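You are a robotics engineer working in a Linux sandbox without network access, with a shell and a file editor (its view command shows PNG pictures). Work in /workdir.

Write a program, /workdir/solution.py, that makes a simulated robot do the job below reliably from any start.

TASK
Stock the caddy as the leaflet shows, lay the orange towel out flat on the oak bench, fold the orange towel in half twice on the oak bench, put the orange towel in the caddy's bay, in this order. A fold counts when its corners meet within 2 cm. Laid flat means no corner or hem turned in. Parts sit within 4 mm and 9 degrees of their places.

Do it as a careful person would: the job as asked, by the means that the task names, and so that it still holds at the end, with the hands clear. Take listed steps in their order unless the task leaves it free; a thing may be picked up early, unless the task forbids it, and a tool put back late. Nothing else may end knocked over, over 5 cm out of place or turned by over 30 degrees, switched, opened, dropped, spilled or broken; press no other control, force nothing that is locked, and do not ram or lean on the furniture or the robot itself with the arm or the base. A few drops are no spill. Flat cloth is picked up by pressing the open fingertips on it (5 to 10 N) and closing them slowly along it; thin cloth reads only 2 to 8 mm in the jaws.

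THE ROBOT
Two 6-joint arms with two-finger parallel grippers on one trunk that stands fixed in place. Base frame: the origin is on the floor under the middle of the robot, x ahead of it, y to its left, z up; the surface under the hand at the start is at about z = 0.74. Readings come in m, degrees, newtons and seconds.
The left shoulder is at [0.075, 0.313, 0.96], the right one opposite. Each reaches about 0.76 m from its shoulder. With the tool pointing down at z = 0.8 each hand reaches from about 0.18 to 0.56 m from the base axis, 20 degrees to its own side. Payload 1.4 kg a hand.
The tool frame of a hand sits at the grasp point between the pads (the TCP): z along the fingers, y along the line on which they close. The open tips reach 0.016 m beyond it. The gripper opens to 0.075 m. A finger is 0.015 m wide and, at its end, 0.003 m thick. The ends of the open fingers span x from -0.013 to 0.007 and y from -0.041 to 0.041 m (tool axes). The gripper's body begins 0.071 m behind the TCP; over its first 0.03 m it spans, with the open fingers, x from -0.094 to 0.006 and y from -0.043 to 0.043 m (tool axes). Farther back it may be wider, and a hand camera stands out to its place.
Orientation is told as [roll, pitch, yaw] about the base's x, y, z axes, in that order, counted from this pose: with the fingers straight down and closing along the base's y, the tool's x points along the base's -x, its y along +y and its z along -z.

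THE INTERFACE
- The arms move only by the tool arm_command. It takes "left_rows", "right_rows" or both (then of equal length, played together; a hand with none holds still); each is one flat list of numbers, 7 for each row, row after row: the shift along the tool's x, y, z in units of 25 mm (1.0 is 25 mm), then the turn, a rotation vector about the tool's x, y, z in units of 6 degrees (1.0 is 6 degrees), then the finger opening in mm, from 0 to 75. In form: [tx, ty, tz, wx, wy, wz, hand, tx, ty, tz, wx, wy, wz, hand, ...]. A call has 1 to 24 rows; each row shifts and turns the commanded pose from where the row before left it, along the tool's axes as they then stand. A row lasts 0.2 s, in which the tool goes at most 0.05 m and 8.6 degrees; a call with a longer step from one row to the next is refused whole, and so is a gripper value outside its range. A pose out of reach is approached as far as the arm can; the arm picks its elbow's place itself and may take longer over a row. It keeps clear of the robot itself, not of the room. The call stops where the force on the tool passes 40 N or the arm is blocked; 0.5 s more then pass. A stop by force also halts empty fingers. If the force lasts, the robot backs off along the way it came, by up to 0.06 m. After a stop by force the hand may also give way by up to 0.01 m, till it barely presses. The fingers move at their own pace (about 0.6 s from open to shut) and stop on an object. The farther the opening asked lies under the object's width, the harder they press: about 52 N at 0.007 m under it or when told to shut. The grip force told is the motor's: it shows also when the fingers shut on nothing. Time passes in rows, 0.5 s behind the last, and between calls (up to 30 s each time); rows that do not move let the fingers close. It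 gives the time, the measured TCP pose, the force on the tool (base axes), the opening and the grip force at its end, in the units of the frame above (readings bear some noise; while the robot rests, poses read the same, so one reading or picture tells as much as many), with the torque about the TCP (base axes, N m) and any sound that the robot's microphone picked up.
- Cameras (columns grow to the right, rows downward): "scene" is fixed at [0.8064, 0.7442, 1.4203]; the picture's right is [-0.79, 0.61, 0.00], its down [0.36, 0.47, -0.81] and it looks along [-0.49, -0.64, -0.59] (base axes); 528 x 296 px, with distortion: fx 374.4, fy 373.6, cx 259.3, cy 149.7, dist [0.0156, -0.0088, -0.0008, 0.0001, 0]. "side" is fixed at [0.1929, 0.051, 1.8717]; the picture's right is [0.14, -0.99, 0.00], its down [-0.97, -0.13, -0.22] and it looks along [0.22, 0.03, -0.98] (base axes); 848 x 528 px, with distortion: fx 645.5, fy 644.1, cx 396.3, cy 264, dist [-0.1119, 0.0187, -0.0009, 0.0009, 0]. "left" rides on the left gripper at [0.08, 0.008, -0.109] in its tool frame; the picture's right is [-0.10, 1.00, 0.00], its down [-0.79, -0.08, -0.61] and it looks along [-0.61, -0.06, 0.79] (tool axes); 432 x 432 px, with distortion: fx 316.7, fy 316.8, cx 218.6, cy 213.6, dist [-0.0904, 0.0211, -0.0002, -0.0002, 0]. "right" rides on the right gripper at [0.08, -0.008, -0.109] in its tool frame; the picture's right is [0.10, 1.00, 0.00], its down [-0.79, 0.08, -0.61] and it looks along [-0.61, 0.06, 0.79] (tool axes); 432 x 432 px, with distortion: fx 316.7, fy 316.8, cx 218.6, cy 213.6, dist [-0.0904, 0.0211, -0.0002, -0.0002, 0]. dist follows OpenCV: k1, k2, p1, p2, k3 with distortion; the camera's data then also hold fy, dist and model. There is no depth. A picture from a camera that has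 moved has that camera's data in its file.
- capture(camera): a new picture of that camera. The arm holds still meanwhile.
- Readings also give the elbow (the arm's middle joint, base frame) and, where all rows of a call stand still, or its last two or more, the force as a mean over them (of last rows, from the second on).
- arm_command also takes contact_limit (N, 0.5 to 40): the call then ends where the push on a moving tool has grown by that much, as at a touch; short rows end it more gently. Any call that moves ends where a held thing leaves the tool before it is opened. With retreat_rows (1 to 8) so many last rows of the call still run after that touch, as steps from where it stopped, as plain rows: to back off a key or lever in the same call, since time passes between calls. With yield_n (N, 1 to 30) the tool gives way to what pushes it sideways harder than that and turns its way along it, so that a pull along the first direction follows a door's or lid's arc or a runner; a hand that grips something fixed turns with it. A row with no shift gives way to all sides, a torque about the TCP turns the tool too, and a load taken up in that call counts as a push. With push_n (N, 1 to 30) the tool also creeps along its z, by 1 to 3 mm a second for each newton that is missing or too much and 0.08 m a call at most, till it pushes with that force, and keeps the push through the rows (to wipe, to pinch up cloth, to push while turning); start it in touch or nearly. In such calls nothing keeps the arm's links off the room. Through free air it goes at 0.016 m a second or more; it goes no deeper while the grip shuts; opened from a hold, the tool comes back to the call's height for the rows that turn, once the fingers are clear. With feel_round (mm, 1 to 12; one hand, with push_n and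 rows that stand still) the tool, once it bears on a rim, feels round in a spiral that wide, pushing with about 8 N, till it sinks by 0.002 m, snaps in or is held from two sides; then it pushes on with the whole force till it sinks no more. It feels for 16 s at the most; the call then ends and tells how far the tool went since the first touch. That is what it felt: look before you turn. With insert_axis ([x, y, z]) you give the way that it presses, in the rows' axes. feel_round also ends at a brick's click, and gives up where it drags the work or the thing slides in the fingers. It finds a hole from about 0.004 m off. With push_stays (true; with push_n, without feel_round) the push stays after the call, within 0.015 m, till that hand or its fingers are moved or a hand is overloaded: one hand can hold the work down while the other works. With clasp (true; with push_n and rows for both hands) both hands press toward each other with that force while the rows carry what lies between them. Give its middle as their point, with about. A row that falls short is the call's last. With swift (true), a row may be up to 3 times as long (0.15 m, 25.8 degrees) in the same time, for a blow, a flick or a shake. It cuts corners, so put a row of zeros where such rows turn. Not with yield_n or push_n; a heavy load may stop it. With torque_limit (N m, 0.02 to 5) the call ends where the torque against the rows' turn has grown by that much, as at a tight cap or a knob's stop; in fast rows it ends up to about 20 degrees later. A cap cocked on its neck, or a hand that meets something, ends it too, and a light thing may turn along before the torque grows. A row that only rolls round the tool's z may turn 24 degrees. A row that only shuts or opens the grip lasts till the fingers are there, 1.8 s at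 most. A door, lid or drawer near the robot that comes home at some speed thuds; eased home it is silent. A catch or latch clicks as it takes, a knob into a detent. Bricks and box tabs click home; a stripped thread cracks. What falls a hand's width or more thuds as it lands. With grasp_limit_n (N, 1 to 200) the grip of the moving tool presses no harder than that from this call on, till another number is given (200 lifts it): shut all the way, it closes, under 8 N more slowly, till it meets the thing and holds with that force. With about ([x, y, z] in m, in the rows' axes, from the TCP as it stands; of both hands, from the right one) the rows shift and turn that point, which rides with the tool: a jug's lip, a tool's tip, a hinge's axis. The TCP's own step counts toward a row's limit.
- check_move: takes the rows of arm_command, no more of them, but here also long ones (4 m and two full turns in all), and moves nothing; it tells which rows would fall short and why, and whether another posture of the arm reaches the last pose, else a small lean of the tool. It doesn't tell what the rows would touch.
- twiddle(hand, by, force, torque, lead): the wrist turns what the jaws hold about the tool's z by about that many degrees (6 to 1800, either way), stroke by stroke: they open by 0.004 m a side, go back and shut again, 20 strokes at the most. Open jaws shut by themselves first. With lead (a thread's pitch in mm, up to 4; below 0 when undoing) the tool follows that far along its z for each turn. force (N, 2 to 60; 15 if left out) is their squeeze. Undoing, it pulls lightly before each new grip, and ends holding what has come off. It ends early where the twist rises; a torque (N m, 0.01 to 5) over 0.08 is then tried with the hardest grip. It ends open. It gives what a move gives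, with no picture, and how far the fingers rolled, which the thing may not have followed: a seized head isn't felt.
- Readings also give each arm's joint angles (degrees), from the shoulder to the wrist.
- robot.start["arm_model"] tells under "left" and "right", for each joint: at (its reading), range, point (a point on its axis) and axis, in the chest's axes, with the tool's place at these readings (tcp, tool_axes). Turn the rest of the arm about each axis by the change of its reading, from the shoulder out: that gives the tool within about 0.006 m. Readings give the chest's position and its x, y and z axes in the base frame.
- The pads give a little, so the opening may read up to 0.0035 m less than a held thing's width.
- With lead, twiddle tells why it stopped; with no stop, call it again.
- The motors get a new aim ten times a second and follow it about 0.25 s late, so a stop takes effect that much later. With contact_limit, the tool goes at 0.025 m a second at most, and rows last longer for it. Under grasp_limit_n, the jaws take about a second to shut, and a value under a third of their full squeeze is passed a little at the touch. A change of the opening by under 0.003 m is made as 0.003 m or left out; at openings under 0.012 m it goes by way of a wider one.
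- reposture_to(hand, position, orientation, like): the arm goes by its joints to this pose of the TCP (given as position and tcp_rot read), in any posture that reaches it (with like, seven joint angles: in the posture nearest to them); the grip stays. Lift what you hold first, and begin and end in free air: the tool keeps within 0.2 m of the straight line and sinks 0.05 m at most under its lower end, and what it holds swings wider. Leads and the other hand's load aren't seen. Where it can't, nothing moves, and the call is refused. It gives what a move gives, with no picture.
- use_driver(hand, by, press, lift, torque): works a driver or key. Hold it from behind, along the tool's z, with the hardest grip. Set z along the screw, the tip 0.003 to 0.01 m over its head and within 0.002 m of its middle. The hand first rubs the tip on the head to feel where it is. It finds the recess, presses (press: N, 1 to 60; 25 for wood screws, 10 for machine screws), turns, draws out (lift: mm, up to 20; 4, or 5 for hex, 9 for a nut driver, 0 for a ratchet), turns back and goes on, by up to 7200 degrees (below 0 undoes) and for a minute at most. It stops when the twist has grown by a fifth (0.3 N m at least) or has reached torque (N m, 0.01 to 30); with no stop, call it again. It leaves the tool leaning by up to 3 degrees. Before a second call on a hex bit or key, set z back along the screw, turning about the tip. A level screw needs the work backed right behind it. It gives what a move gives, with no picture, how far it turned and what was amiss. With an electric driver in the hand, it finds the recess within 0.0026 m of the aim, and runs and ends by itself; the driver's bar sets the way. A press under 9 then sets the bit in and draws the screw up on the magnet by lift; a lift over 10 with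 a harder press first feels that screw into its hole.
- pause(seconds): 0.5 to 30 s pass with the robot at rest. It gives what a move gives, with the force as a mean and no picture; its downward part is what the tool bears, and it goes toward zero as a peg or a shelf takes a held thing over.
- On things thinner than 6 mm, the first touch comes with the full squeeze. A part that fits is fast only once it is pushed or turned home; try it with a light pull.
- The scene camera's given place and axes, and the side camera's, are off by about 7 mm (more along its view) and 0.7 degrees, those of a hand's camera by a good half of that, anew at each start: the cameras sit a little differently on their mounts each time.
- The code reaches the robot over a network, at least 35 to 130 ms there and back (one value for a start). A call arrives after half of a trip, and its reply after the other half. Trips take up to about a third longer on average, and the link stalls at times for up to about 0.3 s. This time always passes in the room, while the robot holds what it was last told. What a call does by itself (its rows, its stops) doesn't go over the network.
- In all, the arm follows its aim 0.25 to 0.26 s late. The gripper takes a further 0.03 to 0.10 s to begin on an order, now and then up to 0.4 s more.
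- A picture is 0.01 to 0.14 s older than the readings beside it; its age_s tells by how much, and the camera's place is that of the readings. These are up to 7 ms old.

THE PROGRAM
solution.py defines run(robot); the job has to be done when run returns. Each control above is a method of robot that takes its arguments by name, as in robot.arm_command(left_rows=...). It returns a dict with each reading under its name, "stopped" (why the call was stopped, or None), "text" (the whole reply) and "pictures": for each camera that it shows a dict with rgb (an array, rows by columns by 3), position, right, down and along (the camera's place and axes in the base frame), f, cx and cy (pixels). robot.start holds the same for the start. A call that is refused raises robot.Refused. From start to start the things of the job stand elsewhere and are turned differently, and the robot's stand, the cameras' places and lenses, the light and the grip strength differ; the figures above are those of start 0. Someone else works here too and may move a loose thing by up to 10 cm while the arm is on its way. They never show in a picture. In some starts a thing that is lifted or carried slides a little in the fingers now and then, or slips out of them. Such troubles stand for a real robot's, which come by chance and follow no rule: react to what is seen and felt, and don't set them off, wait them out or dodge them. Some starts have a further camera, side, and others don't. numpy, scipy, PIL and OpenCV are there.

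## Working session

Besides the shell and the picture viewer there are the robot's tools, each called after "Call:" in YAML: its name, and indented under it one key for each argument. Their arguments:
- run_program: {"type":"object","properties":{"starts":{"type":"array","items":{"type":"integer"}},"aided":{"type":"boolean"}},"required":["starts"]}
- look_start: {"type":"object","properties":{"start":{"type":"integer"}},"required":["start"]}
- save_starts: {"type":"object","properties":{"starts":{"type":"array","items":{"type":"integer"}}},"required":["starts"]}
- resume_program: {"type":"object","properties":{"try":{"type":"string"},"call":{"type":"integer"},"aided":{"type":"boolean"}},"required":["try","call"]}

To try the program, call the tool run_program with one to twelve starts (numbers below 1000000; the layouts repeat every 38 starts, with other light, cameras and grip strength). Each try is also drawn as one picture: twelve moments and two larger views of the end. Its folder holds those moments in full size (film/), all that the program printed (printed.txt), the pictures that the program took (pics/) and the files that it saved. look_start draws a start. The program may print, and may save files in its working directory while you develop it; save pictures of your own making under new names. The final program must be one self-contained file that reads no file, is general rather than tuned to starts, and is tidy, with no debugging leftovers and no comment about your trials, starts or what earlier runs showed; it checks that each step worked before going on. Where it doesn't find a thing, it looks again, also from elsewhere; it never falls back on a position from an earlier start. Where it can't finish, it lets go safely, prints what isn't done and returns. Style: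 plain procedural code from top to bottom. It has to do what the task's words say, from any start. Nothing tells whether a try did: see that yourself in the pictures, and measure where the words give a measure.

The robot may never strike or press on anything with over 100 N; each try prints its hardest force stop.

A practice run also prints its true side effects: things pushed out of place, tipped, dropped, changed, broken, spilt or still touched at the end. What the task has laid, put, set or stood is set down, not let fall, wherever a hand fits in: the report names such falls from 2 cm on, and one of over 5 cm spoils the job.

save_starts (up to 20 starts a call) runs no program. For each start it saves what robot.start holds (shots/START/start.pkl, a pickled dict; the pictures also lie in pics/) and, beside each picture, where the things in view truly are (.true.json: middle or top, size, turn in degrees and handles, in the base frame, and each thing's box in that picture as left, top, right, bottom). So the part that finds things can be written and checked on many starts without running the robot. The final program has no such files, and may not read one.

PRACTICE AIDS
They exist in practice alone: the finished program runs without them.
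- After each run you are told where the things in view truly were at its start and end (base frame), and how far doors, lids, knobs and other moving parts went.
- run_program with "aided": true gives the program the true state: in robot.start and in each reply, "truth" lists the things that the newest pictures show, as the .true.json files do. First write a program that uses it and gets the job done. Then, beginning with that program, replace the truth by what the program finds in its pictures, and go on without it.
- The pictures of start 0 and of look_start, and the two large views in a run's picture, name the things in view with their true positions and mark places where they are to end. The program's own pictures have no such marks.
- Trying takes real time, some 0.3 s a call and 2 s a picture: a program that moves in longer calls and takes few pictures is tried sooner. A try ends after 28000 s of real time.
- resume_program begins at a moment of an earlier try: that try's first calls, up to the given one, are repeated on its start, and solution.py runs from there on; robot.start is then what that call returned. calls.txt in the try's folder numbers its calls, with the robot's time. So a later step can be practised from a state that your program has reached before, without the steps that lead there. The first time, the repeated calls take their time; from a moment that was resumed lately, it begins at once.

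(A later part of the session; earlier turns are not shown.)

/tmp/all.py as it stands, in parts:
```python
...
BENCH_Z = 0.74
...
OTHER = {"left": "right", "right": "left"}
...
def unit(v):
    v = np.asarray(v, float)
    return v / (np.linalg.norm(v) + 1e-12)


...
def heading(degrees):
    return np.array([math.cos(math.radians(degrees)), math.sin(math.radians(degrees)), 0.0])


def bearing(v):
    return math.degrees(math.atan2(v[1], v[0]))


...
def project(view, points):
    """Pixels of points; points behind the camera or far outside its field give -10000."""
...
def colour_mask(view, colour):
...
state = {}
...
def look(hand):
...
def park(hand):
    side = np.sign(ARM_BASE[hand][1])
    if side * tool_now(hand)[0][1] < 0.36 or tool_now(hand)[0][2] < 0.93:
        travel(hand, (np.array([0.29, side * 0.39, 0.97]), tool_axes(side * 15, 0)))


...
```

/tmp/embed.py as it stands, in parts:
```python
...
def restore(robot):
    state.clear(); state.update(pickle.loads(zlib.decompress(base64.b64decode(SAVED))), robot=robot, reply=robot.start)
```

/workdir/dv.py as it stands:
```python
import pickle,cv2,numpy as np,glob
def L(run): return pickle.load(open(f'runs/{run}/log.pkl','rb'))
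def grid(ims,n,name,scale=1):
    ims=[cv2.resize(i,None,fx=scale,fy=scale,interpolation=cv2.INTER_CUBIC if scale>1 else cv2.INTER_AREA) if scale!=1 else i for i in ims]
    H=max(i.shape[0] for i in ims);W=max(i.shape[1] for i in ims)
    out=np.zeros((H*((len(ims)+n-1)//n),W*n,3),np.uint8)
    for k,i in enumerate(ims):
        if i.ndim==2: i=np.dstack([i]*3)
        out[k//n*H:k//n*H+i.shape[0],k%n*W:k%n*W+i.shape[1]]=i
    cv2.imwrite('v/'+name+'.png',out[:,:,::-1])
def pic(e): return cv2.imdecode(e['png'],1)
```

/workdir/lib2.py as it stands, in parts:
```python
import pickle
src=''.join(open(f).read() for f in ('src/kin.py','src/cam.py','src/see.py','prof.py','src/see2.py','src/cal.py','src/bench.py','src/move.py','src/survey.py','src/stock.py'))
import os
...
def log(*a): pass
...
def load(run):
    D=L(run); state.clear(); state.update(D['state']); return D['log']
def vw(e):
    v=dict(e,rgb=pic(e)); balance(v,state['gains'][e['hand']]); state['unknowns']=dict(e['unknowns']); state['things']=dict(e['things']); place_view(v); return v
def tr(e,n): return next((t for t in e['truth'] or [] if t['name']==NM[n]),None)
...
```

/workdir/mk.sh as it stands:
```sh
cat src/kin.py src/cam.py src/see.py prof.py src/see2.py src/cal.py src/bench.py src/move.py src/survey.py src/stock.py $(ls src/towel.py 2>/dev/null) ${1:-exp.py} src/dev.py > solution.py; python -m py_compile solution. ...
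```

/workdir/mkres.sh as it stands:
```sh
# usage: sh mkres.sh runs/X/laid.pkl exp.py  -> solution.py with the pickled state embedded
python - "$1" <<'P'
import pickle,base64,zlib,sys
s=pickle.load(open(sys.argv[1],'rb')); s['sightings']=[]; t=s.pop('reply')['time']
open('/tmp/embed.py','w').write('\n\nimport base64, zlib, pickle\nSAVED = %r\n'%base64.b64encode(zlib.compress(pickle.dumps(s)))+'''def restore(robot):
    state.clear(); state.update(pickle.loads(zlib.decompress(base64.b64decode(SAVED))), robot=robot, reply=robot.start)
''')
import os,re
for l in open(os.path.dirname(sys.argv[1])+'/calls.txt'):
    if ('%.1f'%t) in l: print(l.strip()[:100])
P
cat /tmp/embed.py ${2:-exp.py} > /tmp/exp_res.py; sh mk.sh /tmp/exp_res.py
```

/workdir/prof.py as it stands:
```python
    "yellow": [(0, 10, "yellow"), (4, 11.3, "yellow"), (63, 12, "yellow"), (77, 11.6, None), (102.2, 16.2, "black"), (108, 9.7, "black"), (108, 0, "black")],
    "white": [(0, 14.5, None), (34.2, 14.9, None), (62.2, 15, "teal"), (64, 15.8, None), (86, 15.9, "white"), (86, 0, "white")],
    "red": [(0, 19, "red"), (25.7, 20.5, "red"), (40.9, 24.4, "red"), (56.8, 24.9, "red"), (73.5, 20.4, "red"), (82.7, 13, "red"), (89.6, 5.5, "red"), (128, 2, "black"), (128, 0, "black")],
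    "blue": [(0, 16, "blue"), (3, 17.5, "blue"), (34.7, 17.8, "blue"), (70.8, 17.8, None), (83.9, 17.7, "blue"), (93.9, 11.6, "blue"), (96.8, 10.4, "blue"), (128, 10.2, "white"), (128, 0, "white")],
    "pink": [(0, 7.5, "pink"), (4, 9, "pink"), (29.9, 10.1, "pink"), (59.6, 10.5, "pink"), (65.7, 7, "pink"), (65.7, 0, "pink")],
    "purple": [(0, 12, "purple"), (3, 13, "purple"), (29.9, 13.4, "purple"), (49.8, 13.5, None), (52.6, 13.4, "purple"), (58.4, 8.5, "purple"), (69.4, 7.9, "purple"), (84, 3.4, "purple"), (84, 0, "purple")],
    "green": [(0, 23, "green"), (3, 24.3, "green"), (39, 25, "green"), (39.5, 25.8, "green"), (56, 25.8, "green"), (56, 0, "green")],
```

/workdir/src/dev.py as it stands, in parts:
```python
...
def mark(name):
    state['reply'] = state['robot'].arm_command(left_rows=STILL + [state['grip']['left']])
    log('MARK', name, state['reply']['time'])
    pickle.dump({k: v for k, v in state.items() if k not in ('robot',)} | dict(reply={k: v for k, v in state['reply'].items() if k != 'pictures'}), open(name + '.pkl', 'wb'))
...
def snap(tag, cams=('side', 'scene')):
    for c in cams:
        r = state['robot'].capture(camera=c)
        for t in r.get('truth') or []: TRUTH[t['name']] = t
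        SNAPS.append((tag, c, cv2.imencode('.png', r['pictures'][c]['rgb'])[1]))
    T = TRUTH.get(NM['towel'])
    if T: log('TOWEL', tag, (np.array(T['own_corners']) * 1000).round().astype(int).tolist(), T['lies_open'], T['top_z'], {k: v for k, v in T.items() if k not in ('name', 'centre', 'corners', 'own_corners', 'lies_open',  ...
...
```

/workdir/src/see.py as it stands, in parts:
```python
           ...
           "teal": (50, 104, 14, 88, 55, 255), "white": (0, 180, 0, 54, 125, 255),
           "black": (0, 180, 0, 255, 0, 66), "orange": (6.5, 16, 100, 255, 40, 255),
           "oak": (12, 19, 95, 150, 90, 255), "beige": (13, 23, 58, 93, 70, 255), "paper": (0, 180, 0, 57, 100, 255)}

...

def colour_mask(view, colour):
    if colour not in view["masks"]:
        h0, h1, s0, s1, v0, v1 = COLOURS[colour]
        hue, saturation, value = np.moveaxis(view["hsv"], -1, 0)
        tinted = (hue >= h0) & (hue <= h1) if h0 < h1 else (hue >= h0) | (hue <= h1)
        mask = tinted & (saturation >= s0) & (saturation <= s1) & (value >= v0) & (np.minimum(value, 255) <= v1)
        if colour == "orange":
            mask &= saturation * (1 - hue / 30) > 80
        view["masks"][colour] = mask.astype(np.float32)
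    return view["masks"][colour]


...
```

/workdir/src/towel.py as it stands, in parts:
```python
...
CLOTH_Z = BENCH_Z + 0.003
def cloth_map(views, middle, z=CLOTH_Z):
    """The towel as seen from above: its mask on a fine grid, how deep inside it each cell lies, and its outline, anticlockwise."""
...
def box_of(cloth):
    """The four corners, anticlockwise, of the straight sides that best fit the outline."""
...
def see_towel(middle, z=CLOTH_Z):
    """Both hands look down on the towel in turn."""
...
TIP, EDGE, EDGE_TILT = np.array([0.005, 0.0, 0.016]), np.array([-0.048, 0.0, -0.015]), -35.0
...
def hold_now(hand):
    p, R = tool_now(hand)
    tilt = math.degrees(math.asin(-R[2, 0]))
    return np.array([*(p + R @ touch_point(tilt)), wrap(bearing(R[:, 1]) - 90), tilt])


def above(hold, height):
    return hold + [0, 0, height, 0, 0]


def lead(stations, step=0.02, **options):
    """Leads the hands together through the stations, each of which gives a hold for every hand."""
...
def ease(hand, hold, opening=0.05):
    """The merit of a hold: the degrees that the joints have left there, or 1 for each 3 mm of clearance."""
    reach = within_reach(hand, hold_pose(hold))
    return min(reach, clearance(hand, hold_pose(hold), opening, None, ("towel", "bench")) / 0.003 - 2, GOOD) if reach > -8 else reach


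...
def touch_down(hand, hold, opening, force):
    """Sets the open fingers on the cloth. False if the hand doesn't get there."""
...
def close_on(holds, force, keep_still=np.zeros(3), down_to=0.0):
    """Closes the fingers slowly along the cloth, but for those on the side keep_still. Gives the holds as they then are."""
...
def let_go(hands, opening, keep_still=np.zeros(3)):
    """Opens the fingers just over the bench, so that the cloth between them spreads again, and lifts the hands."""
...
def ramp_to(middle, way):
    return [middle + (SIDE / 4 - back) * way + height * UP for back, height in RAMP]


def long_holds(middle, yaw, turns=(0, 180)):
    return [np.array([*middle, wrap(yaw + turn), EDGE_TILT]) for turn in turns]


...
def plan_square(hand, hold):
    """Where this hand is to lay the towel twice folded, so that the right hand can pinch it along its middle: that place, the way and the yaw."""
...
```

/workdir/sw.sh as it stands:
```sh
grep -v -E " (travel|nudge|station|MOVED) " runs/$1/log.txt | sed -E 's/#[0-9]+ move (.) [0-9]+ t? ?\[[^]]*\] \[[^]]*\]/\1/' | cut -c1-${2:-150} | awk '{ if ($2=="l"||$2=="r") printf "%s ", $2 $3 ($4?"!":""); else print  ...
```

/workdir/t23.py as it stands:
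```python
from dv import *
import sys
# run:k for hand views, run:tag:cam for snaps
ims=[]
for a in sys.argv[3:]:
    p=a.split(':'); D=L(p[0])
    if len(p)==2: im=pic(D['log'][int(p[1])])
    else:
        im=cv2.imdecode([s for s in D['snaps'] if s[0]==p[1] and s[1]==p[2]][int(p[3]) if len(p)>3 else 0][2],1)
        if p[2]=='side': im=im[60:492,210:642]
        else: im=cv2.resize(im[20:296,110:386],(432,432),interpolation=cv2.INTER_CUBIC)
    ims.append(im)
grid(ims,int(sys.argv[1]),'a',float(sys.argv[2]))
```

View /workdir/v/a.png

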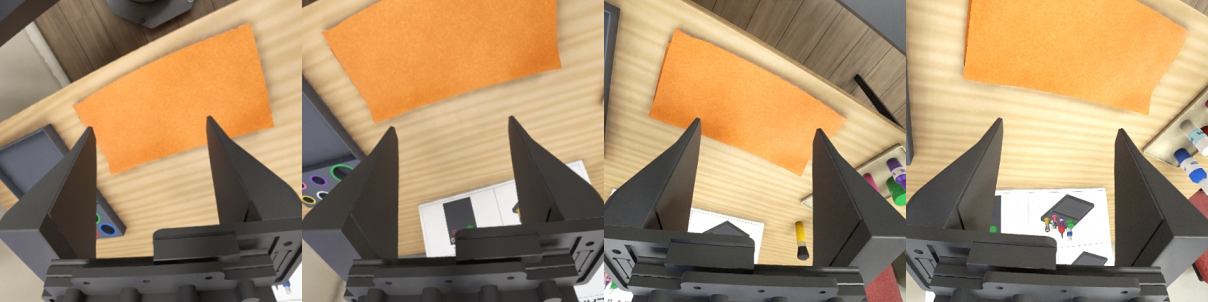

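```bash
cd /workdir; cat t31.py; cat > t41.py <<'E'
from lib2 import *
import sys
# run k0 k1 ... : cloth map from these views + masks
Lg=load(sys.argv[1]); ks=[int(k) for k in sys.argv[2:]]
vs=[vw(Lg[k]) for k in ks]
T=tr(Lg[ks[0]],'towel'); mid=np.array([*T['centre'][:2],CLOTH_Z])
c=cloth_map(vs,mid)
ims=[]
for v in vs:
    im=np.clip(v['colour'],0,255).astype(np.uint8).copy(); m=colour_mask(v,'orange')>0
    im[~m]=(im[~m]*0.45).astype(np.uint8); im[v['clear']<0.99]=(0,0,120)
    for q in project(v,c['outline']): cv2.circle(im,(int(q[0]),int(q[1])),0,(0,255,0),-1)
    ims.append(im)
print(box_of(c).round(3)[:,:2].tolist(), np.round(T['own_corners'],3).tolist())
grid(ims,min(4,len(ims)),'b',0.7)
E
python t41.py 028_start12 6 7 8 9
```

```text
exec(open('lib2.py').read())
import sys,re
# run:k  -> top-down rectified view k with the true corners
ims=[]
for a in sys.argv[3:]:
    run,k=a.split(':'); D=load(run); e=D[int(k)]; v=vw(e); T=tr(e,'towel')
    c=np.array(T['own_corners']); mid=c.mean(0); g=np.arange(0.21,-0.21,-0.001)
    P=np.stack(np.broadcast_arrays(mid[0]+g[:,None],mid[1]+g[None,:],0.745),-1)
    im=np.clip(sample(v['colour'],project(v,P)),0,255).astype(np.uint8).copy()
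    px=lambda p:(int(round((mid[1]+0.21-p[1])*1000)),int(round((mid[0]+0.21-p[0])*1000)))
    for i,q in enumerate(c):
        q=on_level(v,project(v,q[None]),0.745)[0]; cv2.circle(im,px(q),2,(0,0,255),-1); cv2.putText(im,str(i),px(q),0,0.5,(0,0,255))
    ims.append(im)
grid(ims,int(sys.argv[1]),'a',float(sys.argv[2]))
[[0.294, -0.122], [0.469, -0.118], [0.432, 0.09], [0.296, 0.202]] [[0.29, 0.194, 0.748], [0.294, -0.119, 0.748], [0.318, -0.124, 0.746], [0.292, 0.19, 0.743]]
```

View /workdir/v/b.png

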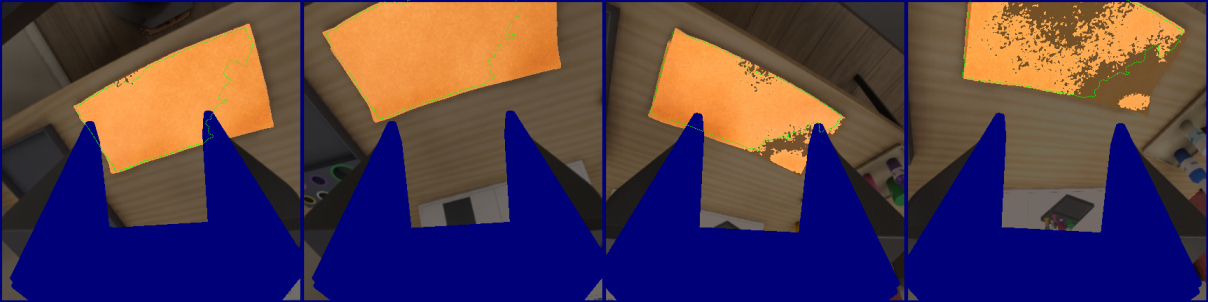

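```bash
cd /workdir; cat > t42.py <<'E'
from lib2 import *
import glob
ims=[]
for run in ['028_start12','027_start12','013_start0','013_start2','013_start3','013_start8','013_start10','013_start16','013_start21','013_start35','013_start4','014_start9']:
    Lg=load(run); H=np.zeros((2,200,200))
    for e in Lg[:24]:
        v=vw(e); c=v['colour']; ok=(v['clear']>0.99)&(c[...,0]>70)
        u=np.log((c[...,0]+1)/(c[...,1]+1)); w=np.log((c[...,1]+1)/(c[...,2]+1)); cl=v['rgb'][...,0]>=251
        for k,m in enumerate((ok&~cl,ok&cl)): H[k]+=np.histogram2d(w[m],u[m],200,[[-0.1,1.3],[-0.1,1.1]])[0]
    im=np.zeros((200,200,3),np.uint8); im[...,1]=np.clip(np.log1p(H[0])*28,0,255); im[...,0]=np.clip(np.log1p(H[1])*32,0,255)
    im=cv2.resize(im,(300,300),interpolation=cv2.INTER_NEAREST)
    for t in np.arange(0,1.3,0.2):
        x=int((t+.1)/1.2*300); y=int((t+.1)/1.4*300); im[:,min(x,299),2]=150; im[y,:,2]=150
    ims.append(im)
grid(ims,4,'a',1.0)
E
OMP_NUM_THREADS=1 python t42.py
```

```text
(no output)
```

View /workdir/v/a.png

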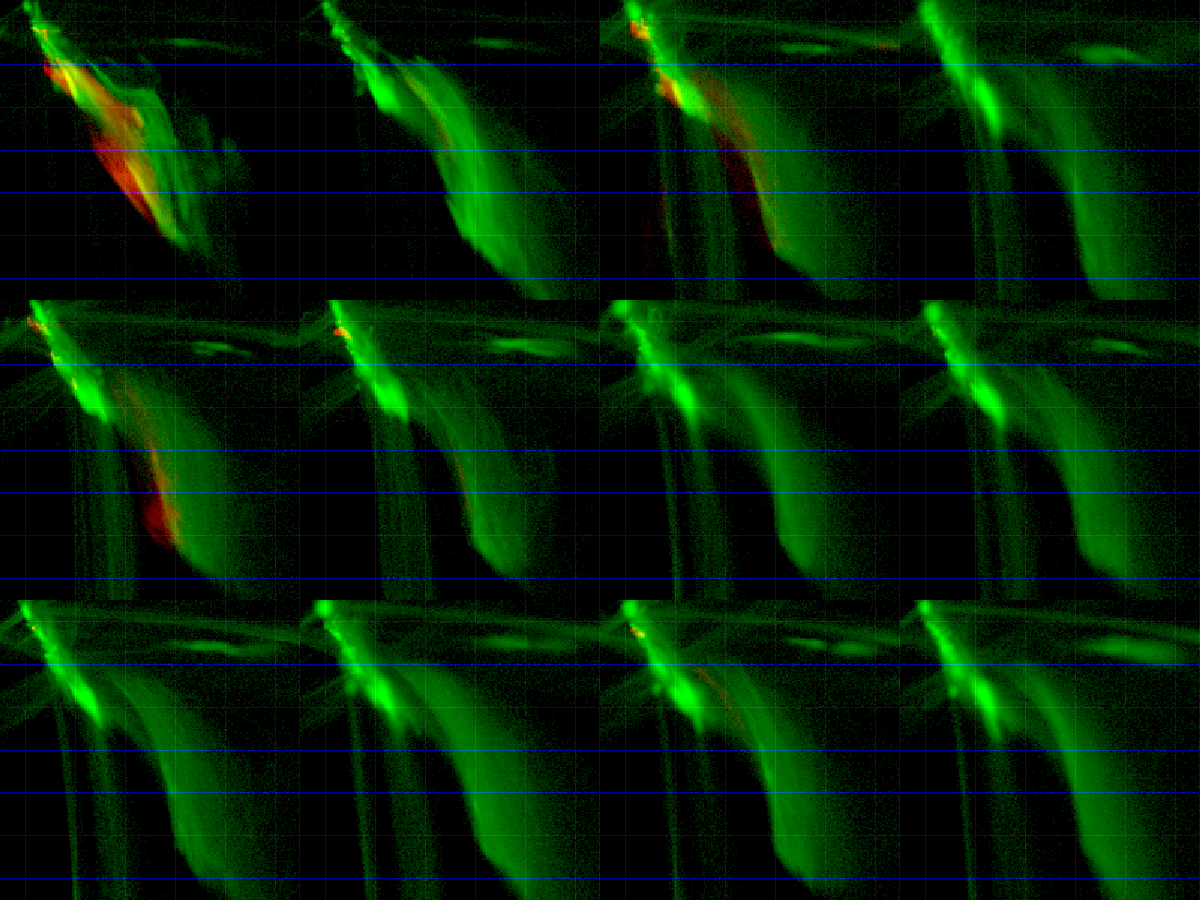

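```bash
cd /workdir; python - <<'E'
s=open('src/see.py').read()
s=s.replace('''def colour_mask(view, colour):
    if colour not in view["masks"]:
''','''def towel_colour(view):
    """Where the picture shows the towel's orange, also with its sheen or overexposed."""
    red, green, blue = np.moveaxis(view["colour"] + 1, -1, 0)
    warm, deep = np.log(red / green), np.log(green / blue)
    least = np.where((cv2.dilate(view["rgb"][..., 0], np.ones((3, 3))) > 248) & (deep > 0.46), 0.24, np.clip(0.17 + 0.45 * deep, 0.31, 0.47))
    return ((warm > least) & (warm < 0.5 + 0.6 * deep) & (warm < 1.05) & (deep > 0.16) & (red > 40)).astype(np.float32)


def colour_mask(view, colour):
    if colour == "orange" and colour not in view["masks"]:
        view["masks"][colour] = towel_colour(view)
    if colour not in view["masks"]:
''').replace('''        if colour == "orange":
            mask &= saturation * (1 - hue / 30) > 80
''','').replace('''"black": (0, 180, 0, 255, 0, 66), "orange": (6.5, 16, 100, 255, 40, 255),
           "oak": (12, 19, 95, 150, 90, 255), "beige"''','''"black": (0, 180, 0, 255, 0, 66), "oak": (12, 19, 95, 150, 90, 255),
           "beige"''')
open('src/see.py','w').write(s)
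E
grep -n '"orange"' src/*.py prof.py | cut -c1-140; python t41.py 028_start12 6 7 8 9; cat > t43.py <<'E'
from lib2 import *
ims=[]
for run,k in [('028_start12',1),('028_start12',10),('027_start12',8),('028_start12',9),('013_start0',6),('013_start2',7),('013_start3',6),('013_start8',7),('013_start10',6),('013_start16',7),('013_start21',4),('013_start35',7)]:
    Lg=load(run); v=vw(Lg[k]); im=v['rgb'].copy(); m=colour_mask(v,'orange')>0
    im[m]=(im[m]*0.5+np.array([0,120,120])).astype(np.uint8); ims.append(im)
grid(ims,4,'a',0.7)
E
python t43.py
```

```text
src/see.py:40:    if colour == "orange" and colour not in view["masks"]:
src/survey.py:179:    orange = ndimage.binary_opening(share_of(views, "orange", MAP_POINTS + 0.003 * UP)[0] > 0.4, iterations=2)
src/towel.py:14:    share, seen = share_of(views, "orange", np.stack(np.broadcast_arrays(middle[0] + span[:, None], middle[1] + span[None, :
[[0.295, -0.115], [0.453, -0.119], [0.447, 0.194], [0.289, 0.199]] [[0.29, 0.194, 0.748], [0.294, -0.119, 0.748], [0.318, -0.124, 0.746], [0.292, 0.19, 0.743]]
```

View /workdir/v/a.png

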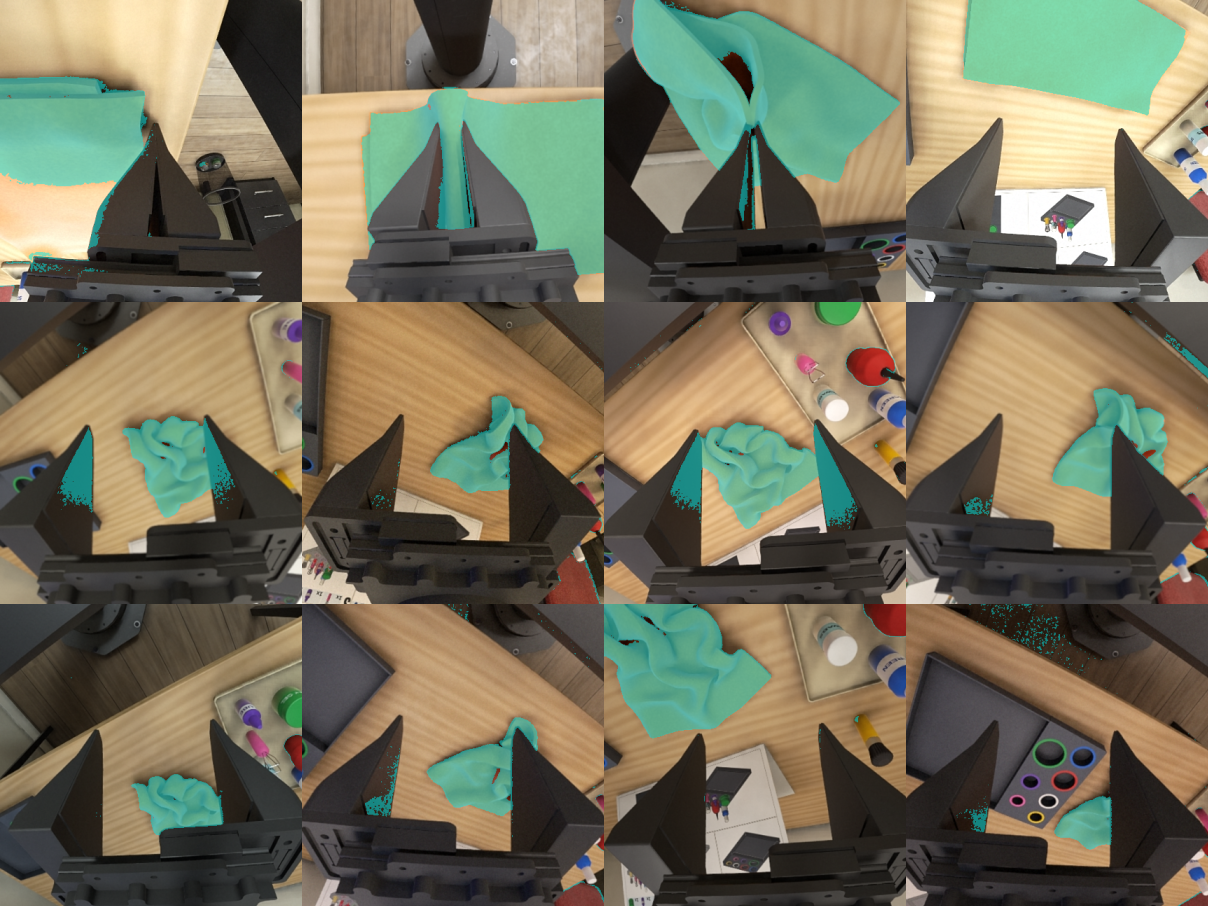

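```bash
cd /workdir
cat > exp.py <<'E'


def push(hand, hold, shift):
    touch_down(hand, hold, 0.0, 2)
    level = hold_now(hand)[2] + 0.001
    for part in (0.0, 0.33, 0.66, 1.0):
        lead([{hand: np.array([*(hold[:2] + part * shift[:2]), level, hold[3], hold[4]])}], 0.006, touching=True)
        log(hold_now(hand).round(4), state['reply'][hand + '_contact_force'])
        if part: snap('push', ('scene',))
    look(hand)
    lead([{hand: above(hold_now(hand), 0.004) - [*(0.012 * unit(shift)), 0, 0]}], 0.006, touching=True)
    lead([{hand: above(hold_now(hand), 0.04)}], 0.01)
    snap('pushed', ('scene',)); look(hand)


def run(robot):
    restore(robot)
    push('right', np.array([0.275, -0.085, BENCH_Z, 90, 15.0]), np.array([0.05, 0, 0]))
    park('right')
    push('left', np.array([0.275, 0.16, BENCH_Z, -90, 15.0]), np.array([0.028, 0, 0]))
    cloth = see_towel(np.array([0.38, 0.03, 0.743]))
    mark('squared')
    snap('later', ('scene',))
    box = box_of(cloth)
    log(box.round(3).tolist())
    middle, edges = box.mean(0), sorted((box + np.roll(box, 1, 0)) / 2, key=lambda point: point[1])
    yaw = bearing(edges[-1] - edges[0]) - 90
    hold = long_holds(middle - 0.008 * heading(yaw), yaw)[0]
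    hand = max(OTHER, key=lambda hand: ease(hand, hold, 0.06))
    merit, (place, way, yaw) = plan_square(hand, hold)
    log('square', merit, place, way, yaw, ease(hand, hold))
    touch_down(hand, hold, 0.062, 13)
    hold = close_on({hand: hold}, 13, down_to=0.0065)[hand]
    stations = [{hand: long_holds(point, yaw)[0]} for point in ramp_to(place, way)]
    for h in (0.008, 0.03):
        lead([{hand: above(hold, h)}], 0.006, touching=True)
    snap('2up'); look(hand)
    lead(stations[:1], 0.015, touching=True)
    snap('2back'); look(hand)
    lead(stations[1:], 0.012, touching=True)
    snap('2down'); look(hand)
    let_go([hand], 0.06, -way)
    cloth = see_towel(place)
    log(box_of(cloth).round(3).tolist())
    snap('fold2')
    mark('fold2')
E
sh mkres.sh runs/024_start12/fold1.pkl
```

```text
229 350.4 s arm_command
```

Call:
resume_program:
  try: "024_start12"
  call: 229
  aided: true

```text
start 12: the program ran to its end; ended at 487 s after 104 calls; force stops 0; side effects: none; picture: runs/029_start12/film.png
truly, at the start (base frame, m): grey cleaning caddy middle [0.472, -0.315, 0.754], turned -90.0 degrees; blue screen spray middle [0.529, 0.396, 0.808], turned -103.0 degrees; red air blower middle [0.456, 0.411, 0.808], turned -103.0 degrees; white swab tube middle [0.449, 0.339, 0.787], turned -103.0 degrees; yellow key brush middle [0.64, 0.346, 0.794], turned 19.0 degrees; green gel tub middle [0.363, 0.432, 0.772], turned -103.0 degrees; purple lube bottle middle [0.325, 0.367, 0.786], turned -103.0 degrees; pink keycap puller middle [0.386, 0.353, 0.798], turned -103.0 degrees; orange towel middle [0.451, 0.13, 0.756], its own corners [[0.409, 0.166, 0.743], [0.388, 0.025, 0.747], [0.578, 0.088, 0.743], [0.524, 0.277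, 0.76]], 44% lying open; oak bench top [0.658, 0.03, 0.74], turned -90.0 degrees; caddy's bay top [0.413, -0.316, 0.746], turned -90.0 degrees; beige supplies tray middle [0.429, 0.382, 0.746], turned -103.0 degrees
truly, at the end (base frame, m): grey cleaning caddy middle [0.472, -0.315, 0.754], turned -90.0 degrees; blue screen spray middle [0.529, 0.396, 0.808], turned -103.0 degrees; red air blower middle [0.456, 0.411, 0.808], turned -103.0 degrees; white swab tube middle [0.449, 0.339, 0.787], turned -103.0 degrees; yellow key brush middle [0.64, 0.346, 0.794], turned 19.0 degrees; green gel tub middle [0.363, 0.432, 0.772], turned -103.0 degrees; purple lube bottle middle [0.325, 0.367, 0.786], turned -103.0 degrees; pink keycap puller middle [0.386, 0.353, 0.798], turned -103.0 degrees; orange towel middle [0.371, 0.06, 0.755], its own corners [[0.277, 0.033, 0.755], [0.295, -0.011, 0.743], [0.269, 0.017, 0.743], [0.273, 0.042, 0.748]], 29% lying open; oak bench top [0.658, 0.03, 0.74], turned -90.0 degrees; caddy's bay top [0.413, -0.316, 0.746], turned -90.0 degrees; beige supplies tray middle [0.429, 0.382, 0.746], turned -103.0 degrees; light tiles lead middle [0.492, -0.637, 1.012]; light tiles plug middle [0.55, -0.623, 1.0], turned -180.0 degrees
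```

```bash
cd /workdir; sh sw.sh 029_start12 175
```

```text
r0.0 r0.0 362 #0 pressed right [-2.5 -2.2 -0.5  0.  -0.5] [-0.9, -0.1, 1.3] 
r0.0 363 #0 [ 0.2757 -0.0844  0.7431 90.173  15.3322] [1.4, 0.8, -1.2]
r0.0 365 #0 [ 0.2932 -0.083   0.743  90.1358 15.6387] [-1.8, -1.3, 0.6]
365 #0 TOWEL push [[290, 194, 748], [295, -120, 749], [319, -124, 751], [292, 190, 743]] 0.5 0.78 
r0.0 366 #0 [ 0.31   -0.0831  0.743  90.0111 15.3483] [-2.4, -0.7, 1.4]
366 #0 TOWEL push [[288, 192, 748], [306, -120, 751], [325, -124, 757], [290, 188, 743]] 0.49 0.78 
r0.0 368 #0 [ 0.3258 -0.0832  0.7431 89.9223 15.3644] [-1.3, -1.0, 0.4]
368 #0 TOWEL push [[286, 187, 748], [322, -120, 750], [340, -124, 757], [288, 184, 743]] 0.49 0.781 
r0.0 r0.0 372 #1 TOWEL pushed [[286, 188, 748], [314, -125, 745], [331, -126, 743], [289, 184, 743]] 0.5 0.783 
r0.0 l0.0 l0.0 391 #2 pressed left [ 1.2 -0.5  1.4 -0.2  0. ] [-0.1, -0.6, 1.9] 
l0.0 392 #2 [  0.2787   0.1584   0.7459 -89.6316  15.5341] [2.3, -0.5, 0.0]
l0.0 394 #2 [  0.2892   0.1581   0.7449 -89.823   15.3229] [-1.9, 0.6, 1.7]
394 #2 TOWEL push [[291, 187, 748], [314, -125, 745], [331, -126, 743], [293, 185, 743]] 0.49 0.781 
l0.0 395 #2 [  0.2976   0.1577   0.7446 -89.7528  15.714 ] [-2.4, 0.1, 0.6]
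395 #2 TOWEL push [[300, 187, 748], [313, -125, 745], [331, -126, 743], [299, 184, 743]] 0.49 0.782 
l0.0 396 #2 [  0.307    0.1589   0.7451 -89.6275  15.3103] [-2.0, 0.7, 0.4]
396 #2 TOWEL push [[311, 188, 748], [312, -124, 745], [329, -125, 743], [308, 184, 743]] 0.48 0.783 
l0.0 l0.0 400 #3 TOWEL pushed [[291, 187, 748], [312, -124, 745], [330, -125, 743], [298, 185, 743]] 0.5 0.782 
l75.0 l75.0 l75.0 r75.0 r75.0 r75.0 418 #8 MARK squared 418.9
418 #8 TOWEL later [[291, 187, 748], [312, -124, 745], [330, -125, 743], [298, 185, 743]] 0.5 0.782 
418 #8 [[0.313, -0.124, 0.743], [0.47, -0.112, 0.743], [0.449, 0.197, 0.743], [0.292, 0.19, 0.743]]
418 #8 square 6.0 [0.396 0.08  0.743] [ 0.70710678 -0.70710678  0.        ] 45.0 2.66881627876063
l62.0 l62.0 440 #8 pressed left [ 1.7  1.1  0.5  0.1 -1.7] [-0.3, -1.2, 13.7] 
447 #8 closed left [-1.2  2.8  0.   0.7 -2.5] [-3.1, 1.2, 14.9] 0.0084 
l8.4 l8.4 450 #8 TOWEL 2up [[283, 169, 748], [294, -100, 745], [311, -104, 743], [290, 166, 743]] 0.46 0.782 
l5.8! 454 #9 TOWEL 2back [[221, 103, 774], [217, 75, 793], [219, 74, 771], [225, 99, 759]] 0.16 0.916 
l5.9 460 #10 TOWEL 2down [[280, 30, 758], [301, -14, 743], [274, 13, 743], [277, 38, 748]] 0.28 0.782 
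l15.0 l30.0 l45.0 l60.0 l60.0 l75.0 l75.0 l75.0 r75.0 r75.0 r75.0 485 #15 [[0.26, 0.014, 0.743], [0.435, -0.048, 0.743], [0.482, 0.12, 0.743], [0.336, 0.155, 0.743]]
485 #15 TOWEL fold2 [[277, 33, 755], [295, -11, 743], [269, 17, 743], [273, 42, 748]] 0.29 0.779 
486 #15 MARK fold2 486.8
486 #15 END real 335 cpu 3
```

```bash
cd /workdir
grep -E "^45[0-9] .* move" runs/029_start12/log.txt | cut -c1-330; python t23.py 4 0.8 029_start12:0 029_start12:8 029_start12:9 029_start12:10 029_start12:2up:scene 029_start12:2back:scene 029_start12:2down:scene 029_start12:fold2:side; sh sw.sh 021_start12 150 | tail -32
```

```text
450 #8 move l 5 t [0.3268 0.0366 0.7793] [ 3.   0.3 -9. ] 8.4  
454 #9 move l 14 t [0.2749 0.1353 0.915 ] [ -0.6   2.6 -11.2] 5.8 stopped in row 14 (left hand): the held thing left the tool; the commanded pose is now the measured one 
341 #0 TOWEL 0before [[372, 168, 747], [366, -148, 746], [387, -155, 743], [384, 158, 743]] 0.51 0.762 
r60.0 r60.0 359 #0 pressed right [ 2.7 -0.4 -4.2] [1.0, 1.1, 14.8] 
366 #0 closed right 0.06 [ 2.6 -2.8 -4.2] [0.8, 0.7, 17.4] 0.0095 
r8.8 368 #0 TOWEL 0pinched [[357, 134, 747], [356, -120, 745], [375, -132, 743], [370, 125, 743]] 0.44 0.777 
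r8.4 370 #0 TOWEL 0up [[352, 116, 747], [348, -100, 746], [367, -112, 743], [365, 107, 743]] 0.39 0.82 
r8.3 r18.8 r37.7 r56.5 r74.6 r75.0 379 #1 TOWEL 1before [[357, 155, 747], [361, -148, 746], [383, -156, 743], [370, 145, 743]] 0.51 0.763 
r60.0 r60.0 392 #1 pressed right [ 1.4  0.4 -7. ] [-1.1, -1.3, 25.5] 
399 #1 closed right 0.06 [ 0.2 -1.3 -7.6] [-0.2, 0.8, 26.7] 0.0074 
r6.2 401 #1 TOWEL 1pinched [[337, 116, 746], [354, -111, 746], [377, -133, 744], [352, 113, 743]] 0.42 0.783 
r6.2 403 #1 TOWEL 1up [[329, 93, 743], [357, -104, 746], [381, -124, 744], [348, 101, 743]] 0.38 0.82 
r6.2 r16.9 r37.7 r56.6 r74.2 r74.6 412 #2 TOWEL 2before [[327, 126, 743], [368, -144, 746], [396, -160, 744], [347, 130, 743]] 0.46 0.774 
r59.6 r59.6 428 #2 pressed right [-3.6  0.2 -4. ] [-0.6, -1.5, 16.2] 
434 #2 closed right 0.06 [-3.2  2.8 -3.9] [-0.1, 0.3, 14.5] 0.0088 
r8.5 436 #2 TOWEL 2pinched [[324, 108, 743], [360, -107, 748], [387, -143, 747], [346, 112, 743]] 0.42 0.784 
r8.5 438 #2 TOWEL 2up [[318, 88, 743], [356, -91, 748], [388, -132, 747], [340, 92, 743]] 0.37 0.827 
r8.5 r18.5 r37.4 r56.2 r74.6 r75.0 447 #3 TOWEL 3before [[316, 123, 743], [368, -130, 748], [406, -164, 748], [338, 123, 743]] 0.47 0.77 
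r40.0 r40.0 459 #3 pressed right [-8.2 -4.4 -8.3] [0.3, 1.0, 24.9] 
462 #3 closed right 0.04 [-7.6 -4.1 -8.3] [-0.5, 0.4, 24.2] 0.0035 
r3.4 464 #3 TOWEL 3pinched [[314, 114, 743], [358, -116, 748], [392, -154, 747], [337, 115, 743]] 0.46 0.775 
r3.4 466 #3 TOWEL 3up [[313, 108, 743], [357, -116, 747], [392, -154, 747], [335, 113, 743]] 0.45 0.817 
r3.5 r18.5 r37.4 r56.2 r74.6 r75.0 475 #4 TOWEL end [[312, 114, 743], [365, -131, 747], [403, -168, 746], [335, 116, 743]] 0.48 0.767 
475 #4 END real 451 cpu 3
```

View /workdir/v/a.png

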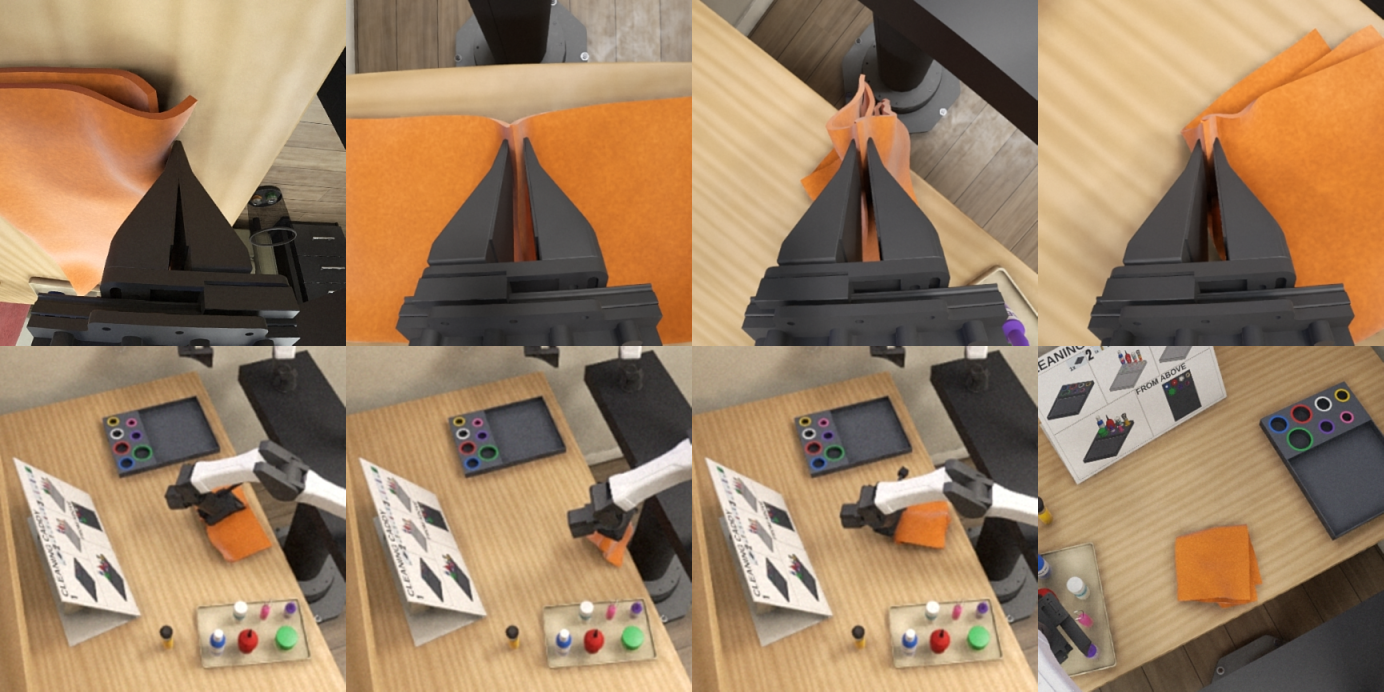

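```bash
cd /workdir
ls runs/019_start12; sh sw.sh 019_start12 170 | tail -22; grep -n "def tool_axes" -A8 src/kin.py; grep -n "def hang_and_lay" -A45 towel_v1.py; cat exp_t2.py
```

```text
calls.txt
film
film.png
fold1.pkl
fold2.pkl
log.pkl
log.txt
pics
printed.txt
solution.py
l4.1 r44.6 r44.6 301 #4 pressed right [ 0.4  1.2 -2.3] [-0.2, 0.1, 8.8] 
304 #4 closed right 0.045 [ 2.1 13.9 -1. ] [-2.3, -2.8, 8.9] 0.0074 
r4.6 306 #4 TOWEL 1pinched [[300, 175, 743], [302, -141, 744], [601, -105, 751], [588, 134, 743]] 0.92 0.767 
l4.1 r4.6 312 #4 TOWEL 1up [[307, 171, 743], [309, -144, 745], [452, -99, 854], [432, 136, 859]] 0.46 0.894 
l4.1 r4.6 317 #4 TOWEL 1down [[306, 171, 743], [308, -145, 743], [312, -92, 748], [290, 141, 753]] 0.42 0.797 
317 #6 end {'left': array([  0.304,   0.132,   0.758,  -1.104, -19.273]), 'right': array([  0.29 ,  -0.093,   0.757,  -2.855, -20.544])}
l11.3 r11.6 l22.3 r22.6 l33.4 r33.6 l45.4 r44.6 l45.4 r44.6 324 #6 TOWEL 1open [[304, 180, 743], [307, -139, 743], [293, -115, 765], [288, 149, 749]] 0.47 0.767 
r44.6 l75.0 l75.0 l75.0 r74.6 r74.6 r74.6 344 #10 TOWEL fold1 [[304, 180, 743], [307, -139, 743], [293, -115, 765], [288, 149, 749]] 0.47 0.767 
344 #10 flat? [[0.235, -0.126], [0.378, -0.139], [0.393, 0.182], [0.254, 0.187]] [0.313 0.143 0.321 0.139] [-0.005 -0.002  0.001  0.005] 0.479
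345 #10 MARK fold1 345.9
345 #10 plan 5.92 {'left': array([  0.32293722,   0.17028503,   0.747     , -93.1449424 ,  -8.        ])}
l60.0 l60.0 362 #10 pressed left [ 0.2 -1.   2.9] [0.0, 1.0, 9.1] 
372 #10 closed left 0.06 [-5.  -0.2  1.8] [-0.1, 0.3, 9.1] 0.005 
l5.0 374 #10 TOWEL 2pinched [[310, 179, 743], [308, -137, 743], [293, -114, 765], [299, 152, 749]] 0.45 0.775 
l5.0 379 #11 TOWEL 2up [[276, 39, 854], [308, -137, 743], [293, -114, 764], [274, 42, 774]] 0.26 0.901 
l4.9 384 #11 TOWEL 2down [[274, -108, 784], [309, -141, 742], [296, -121, 747], [299, -46, 782]] 0.2 0.799 
384 #12 end {'left': array([  0.308,  -0.122,   0.77 , -93.69 ,  40.873])}
l14.9 l29.8 l44.8 l59.6 l59.8 391 #12 TOWEL 2open [[286, -102, 789], [315, -140, 743], [299, -120, 751], [294, -48, 789]] 0.21 0.805 
l74.6 l74.6 l74.6 r74.6 r74.6 r74.6 408 #16 TOWEL fold2 [[286, -102, 789], [315, -140, 743], [299, -120, 751], [294, -48, 789]] 0.21 0.805 
408 #16 flat? [[0.267, -0.164], [0.379, -0.148], [0.38, -0.025], [0.195, -0.043]] [0.141 0.112 0.124 0.186] [-0.014 -0.012 -0.014 -0.021] 0.202
409 #16 MARK fold2 409.4
409 #16 END real 431 cpu 8
50:def tool_axes(yaw, tilt=0.0, lean=0.0):
51-    """Fingers down, swung forward by tilt and to the left by lean, the whole turned by yaw."""
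52-    return rot([0, 0, math.radians(yaw)]) @ rot([0, -math.radians(tilt), 0]) @ rot([math.radians(lean), 0, 0]) @ TOOL_DOWN
53-
54-
55-def joints_for(hand, p, R):
56-    """Joint angles (degrees) that put the TCP at p, R; the elbow is straight where the arm is too short."""
57-    wrist = p - R @ WRIST_TO_TCP - ARM_BASE[hand]
58-    swing = bearing(wrist)


def take(hand, cloth, corner, yaw):
    for opening, margin in ((0.04, 0.008), (0.055, 0.012), (0.07, 0.014)):
        merit, hold = corner_hold(hand, cloth, corner, yaw, opening, margin)
        if pinch(hand, hold, opening):
            look(hand)
            return hold, opening
    return None


def hang_and_lay(cloth, left, right, middle, way, tag):
    yaw = bearing(left - right) - 90
    holds = {}
    for hand, corner, s in (('left', left, 1), ('right', right, -1)):
        holds[hand] = take(hand, cloth, corner, yaw - 12 * s)
        if holds[hand] is None: return False
    snap(tag + 'pinched')
    opening = max(h[1] for h in holds.values())
    holds = {hand: h[0] for hand, h in holds.items()}
    span = np.linalg.norm((holds['left'] - holds['right'])[:3]); yaw = bearing(holds['left'] - holds['right']) - 90
    turns = {hand: float(np.clip(holds[hand][3] - yaw, -25, 25)) for hand in holds}
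    def pair(ahead, z, span, liked, tilts=range(-20, 80, 6)):
        return {hand: with_tilt(hand, [middle[0] + way * ahead, middle[1] + s * span / 2, z], turns[hand], liked, tilts)[1] for hand, s in (('left', 1), ('right', -1))}
    def go(pairs, step=0.02):
        return lead({hand: [p[hand] for p in pairs] for hand in OTHER}, step, touching=True)
    up = {hand: above(holds[hand], 0.06) for hand in holds}
    go([up, pair(0.0, 0.94, span, 25), pair(-0.18, 1.08, span, 35)]); snap(tag + 'hung')
    for k in range(10):
        span += 0.012
        go([pair(-0.18, 1.08, span, 35)])
        got = np.linalg.norm((hold_now('left') - hold_now('right'))[:3])
        log('span', round(span, 3), round(got, 4), state['reply']['left_contact_force'], state['reply']['right_contact_force'], width_now('left'), width_now('right'))
        if span - got > 0.011: break
    span = got
    snap(tag + 'taut')
    go([pair(-0.18, 1.045, span, 35), pair(-0.11, 1.0, span, 30), pair(0.0, 0.89, span, 25)]); snap(tag + 'half')
    end = pair(0.135, 0.746, span, 20, range(-20, 43, 6))
    go([pair(0.105, 0.78, span, 20, range(-20, 43, 6)), end]); snap(tag + 'down')
    spread(end, opening); snap(tag + 'open')
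    return True


def towel_try():
    middle = state['things']['towel']['at']
    cloth = see_towel(middle); snap('start'); CLOTHS.append(cloth)
    cs = corners_of(cloth); log('corners', cloth['area'], cloth['unseen'], [(np.round(c['at'][:2], 3).tolist(), round(c['angle'])) for c in cs])
    left, right = (max(cs, key=lambda c: c['at'] @ heading(15 + 45 * s))['at'] for s in (1, -1))
    tray, caddy = state['things']['tray']['at'], state['things']['caddy']['at']
    ys = np.arange(-0.2, 0.2, 0.005); x = max(state['front'] + 0.025, 0.25) + 0.15
    rim = rim_points(np.array([0.15, 0.15]), 0.004)
    y = max(ys, key=lambda y: min(gaps(rim + [x, y, BENCH_Z], ('bench', 'towel', 'leaflet')).min(), 0.06) - 0.05 * abs(y))
    middle = np.array([x, y, BENCH_Z]); log('middle', middle)
    if not hang_and_lay(cloth, left, right, middle, 1, 'a'): return
    cloth = see_towel(middle); snap('alaid'); CLOTHS.append(cloth)
    cs = corners_of(cloth); log('corners', cloth['area'], cloth['unseen'], [(np.round(c['at'][:2], 3).tolist(), round(c['angle'])) for c in cs])
    left, right = (max(cs, key=lambda c: c['at'] @ heading(135 * s))['at'] for s in (1, -1))
    if not hang_and_lay(cloth, left, right, middle, -1, 'b'): return
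    cloth = see_towel(middle); snap('blaid'); CLOTHS.append(cloth)
    cs = corners_of(cloth); log('corners', cloth['area'], cloth['unseen'], [(np.round(c['at'][:2], 3).tolist(), round(c['angle'])) for c in cs])
    mark('laid')


def run(robot):
    begin(robot)
    log('survey', survey(), {n: truth_of(t) for n, t in state['things'].items() if n in PROFILES or n == 'caddy'}, state.get('front'))
    towel_try()
```

```bash
cd /workdir; python t23.py 4 0.75 019_start12:4 019_start12:5 019_start12:6 019_start12:1open:side 019_start12:10 019_start12:11 019_start12:2up:scene 019_start12:fold2:side
```

```text
(no output)
```

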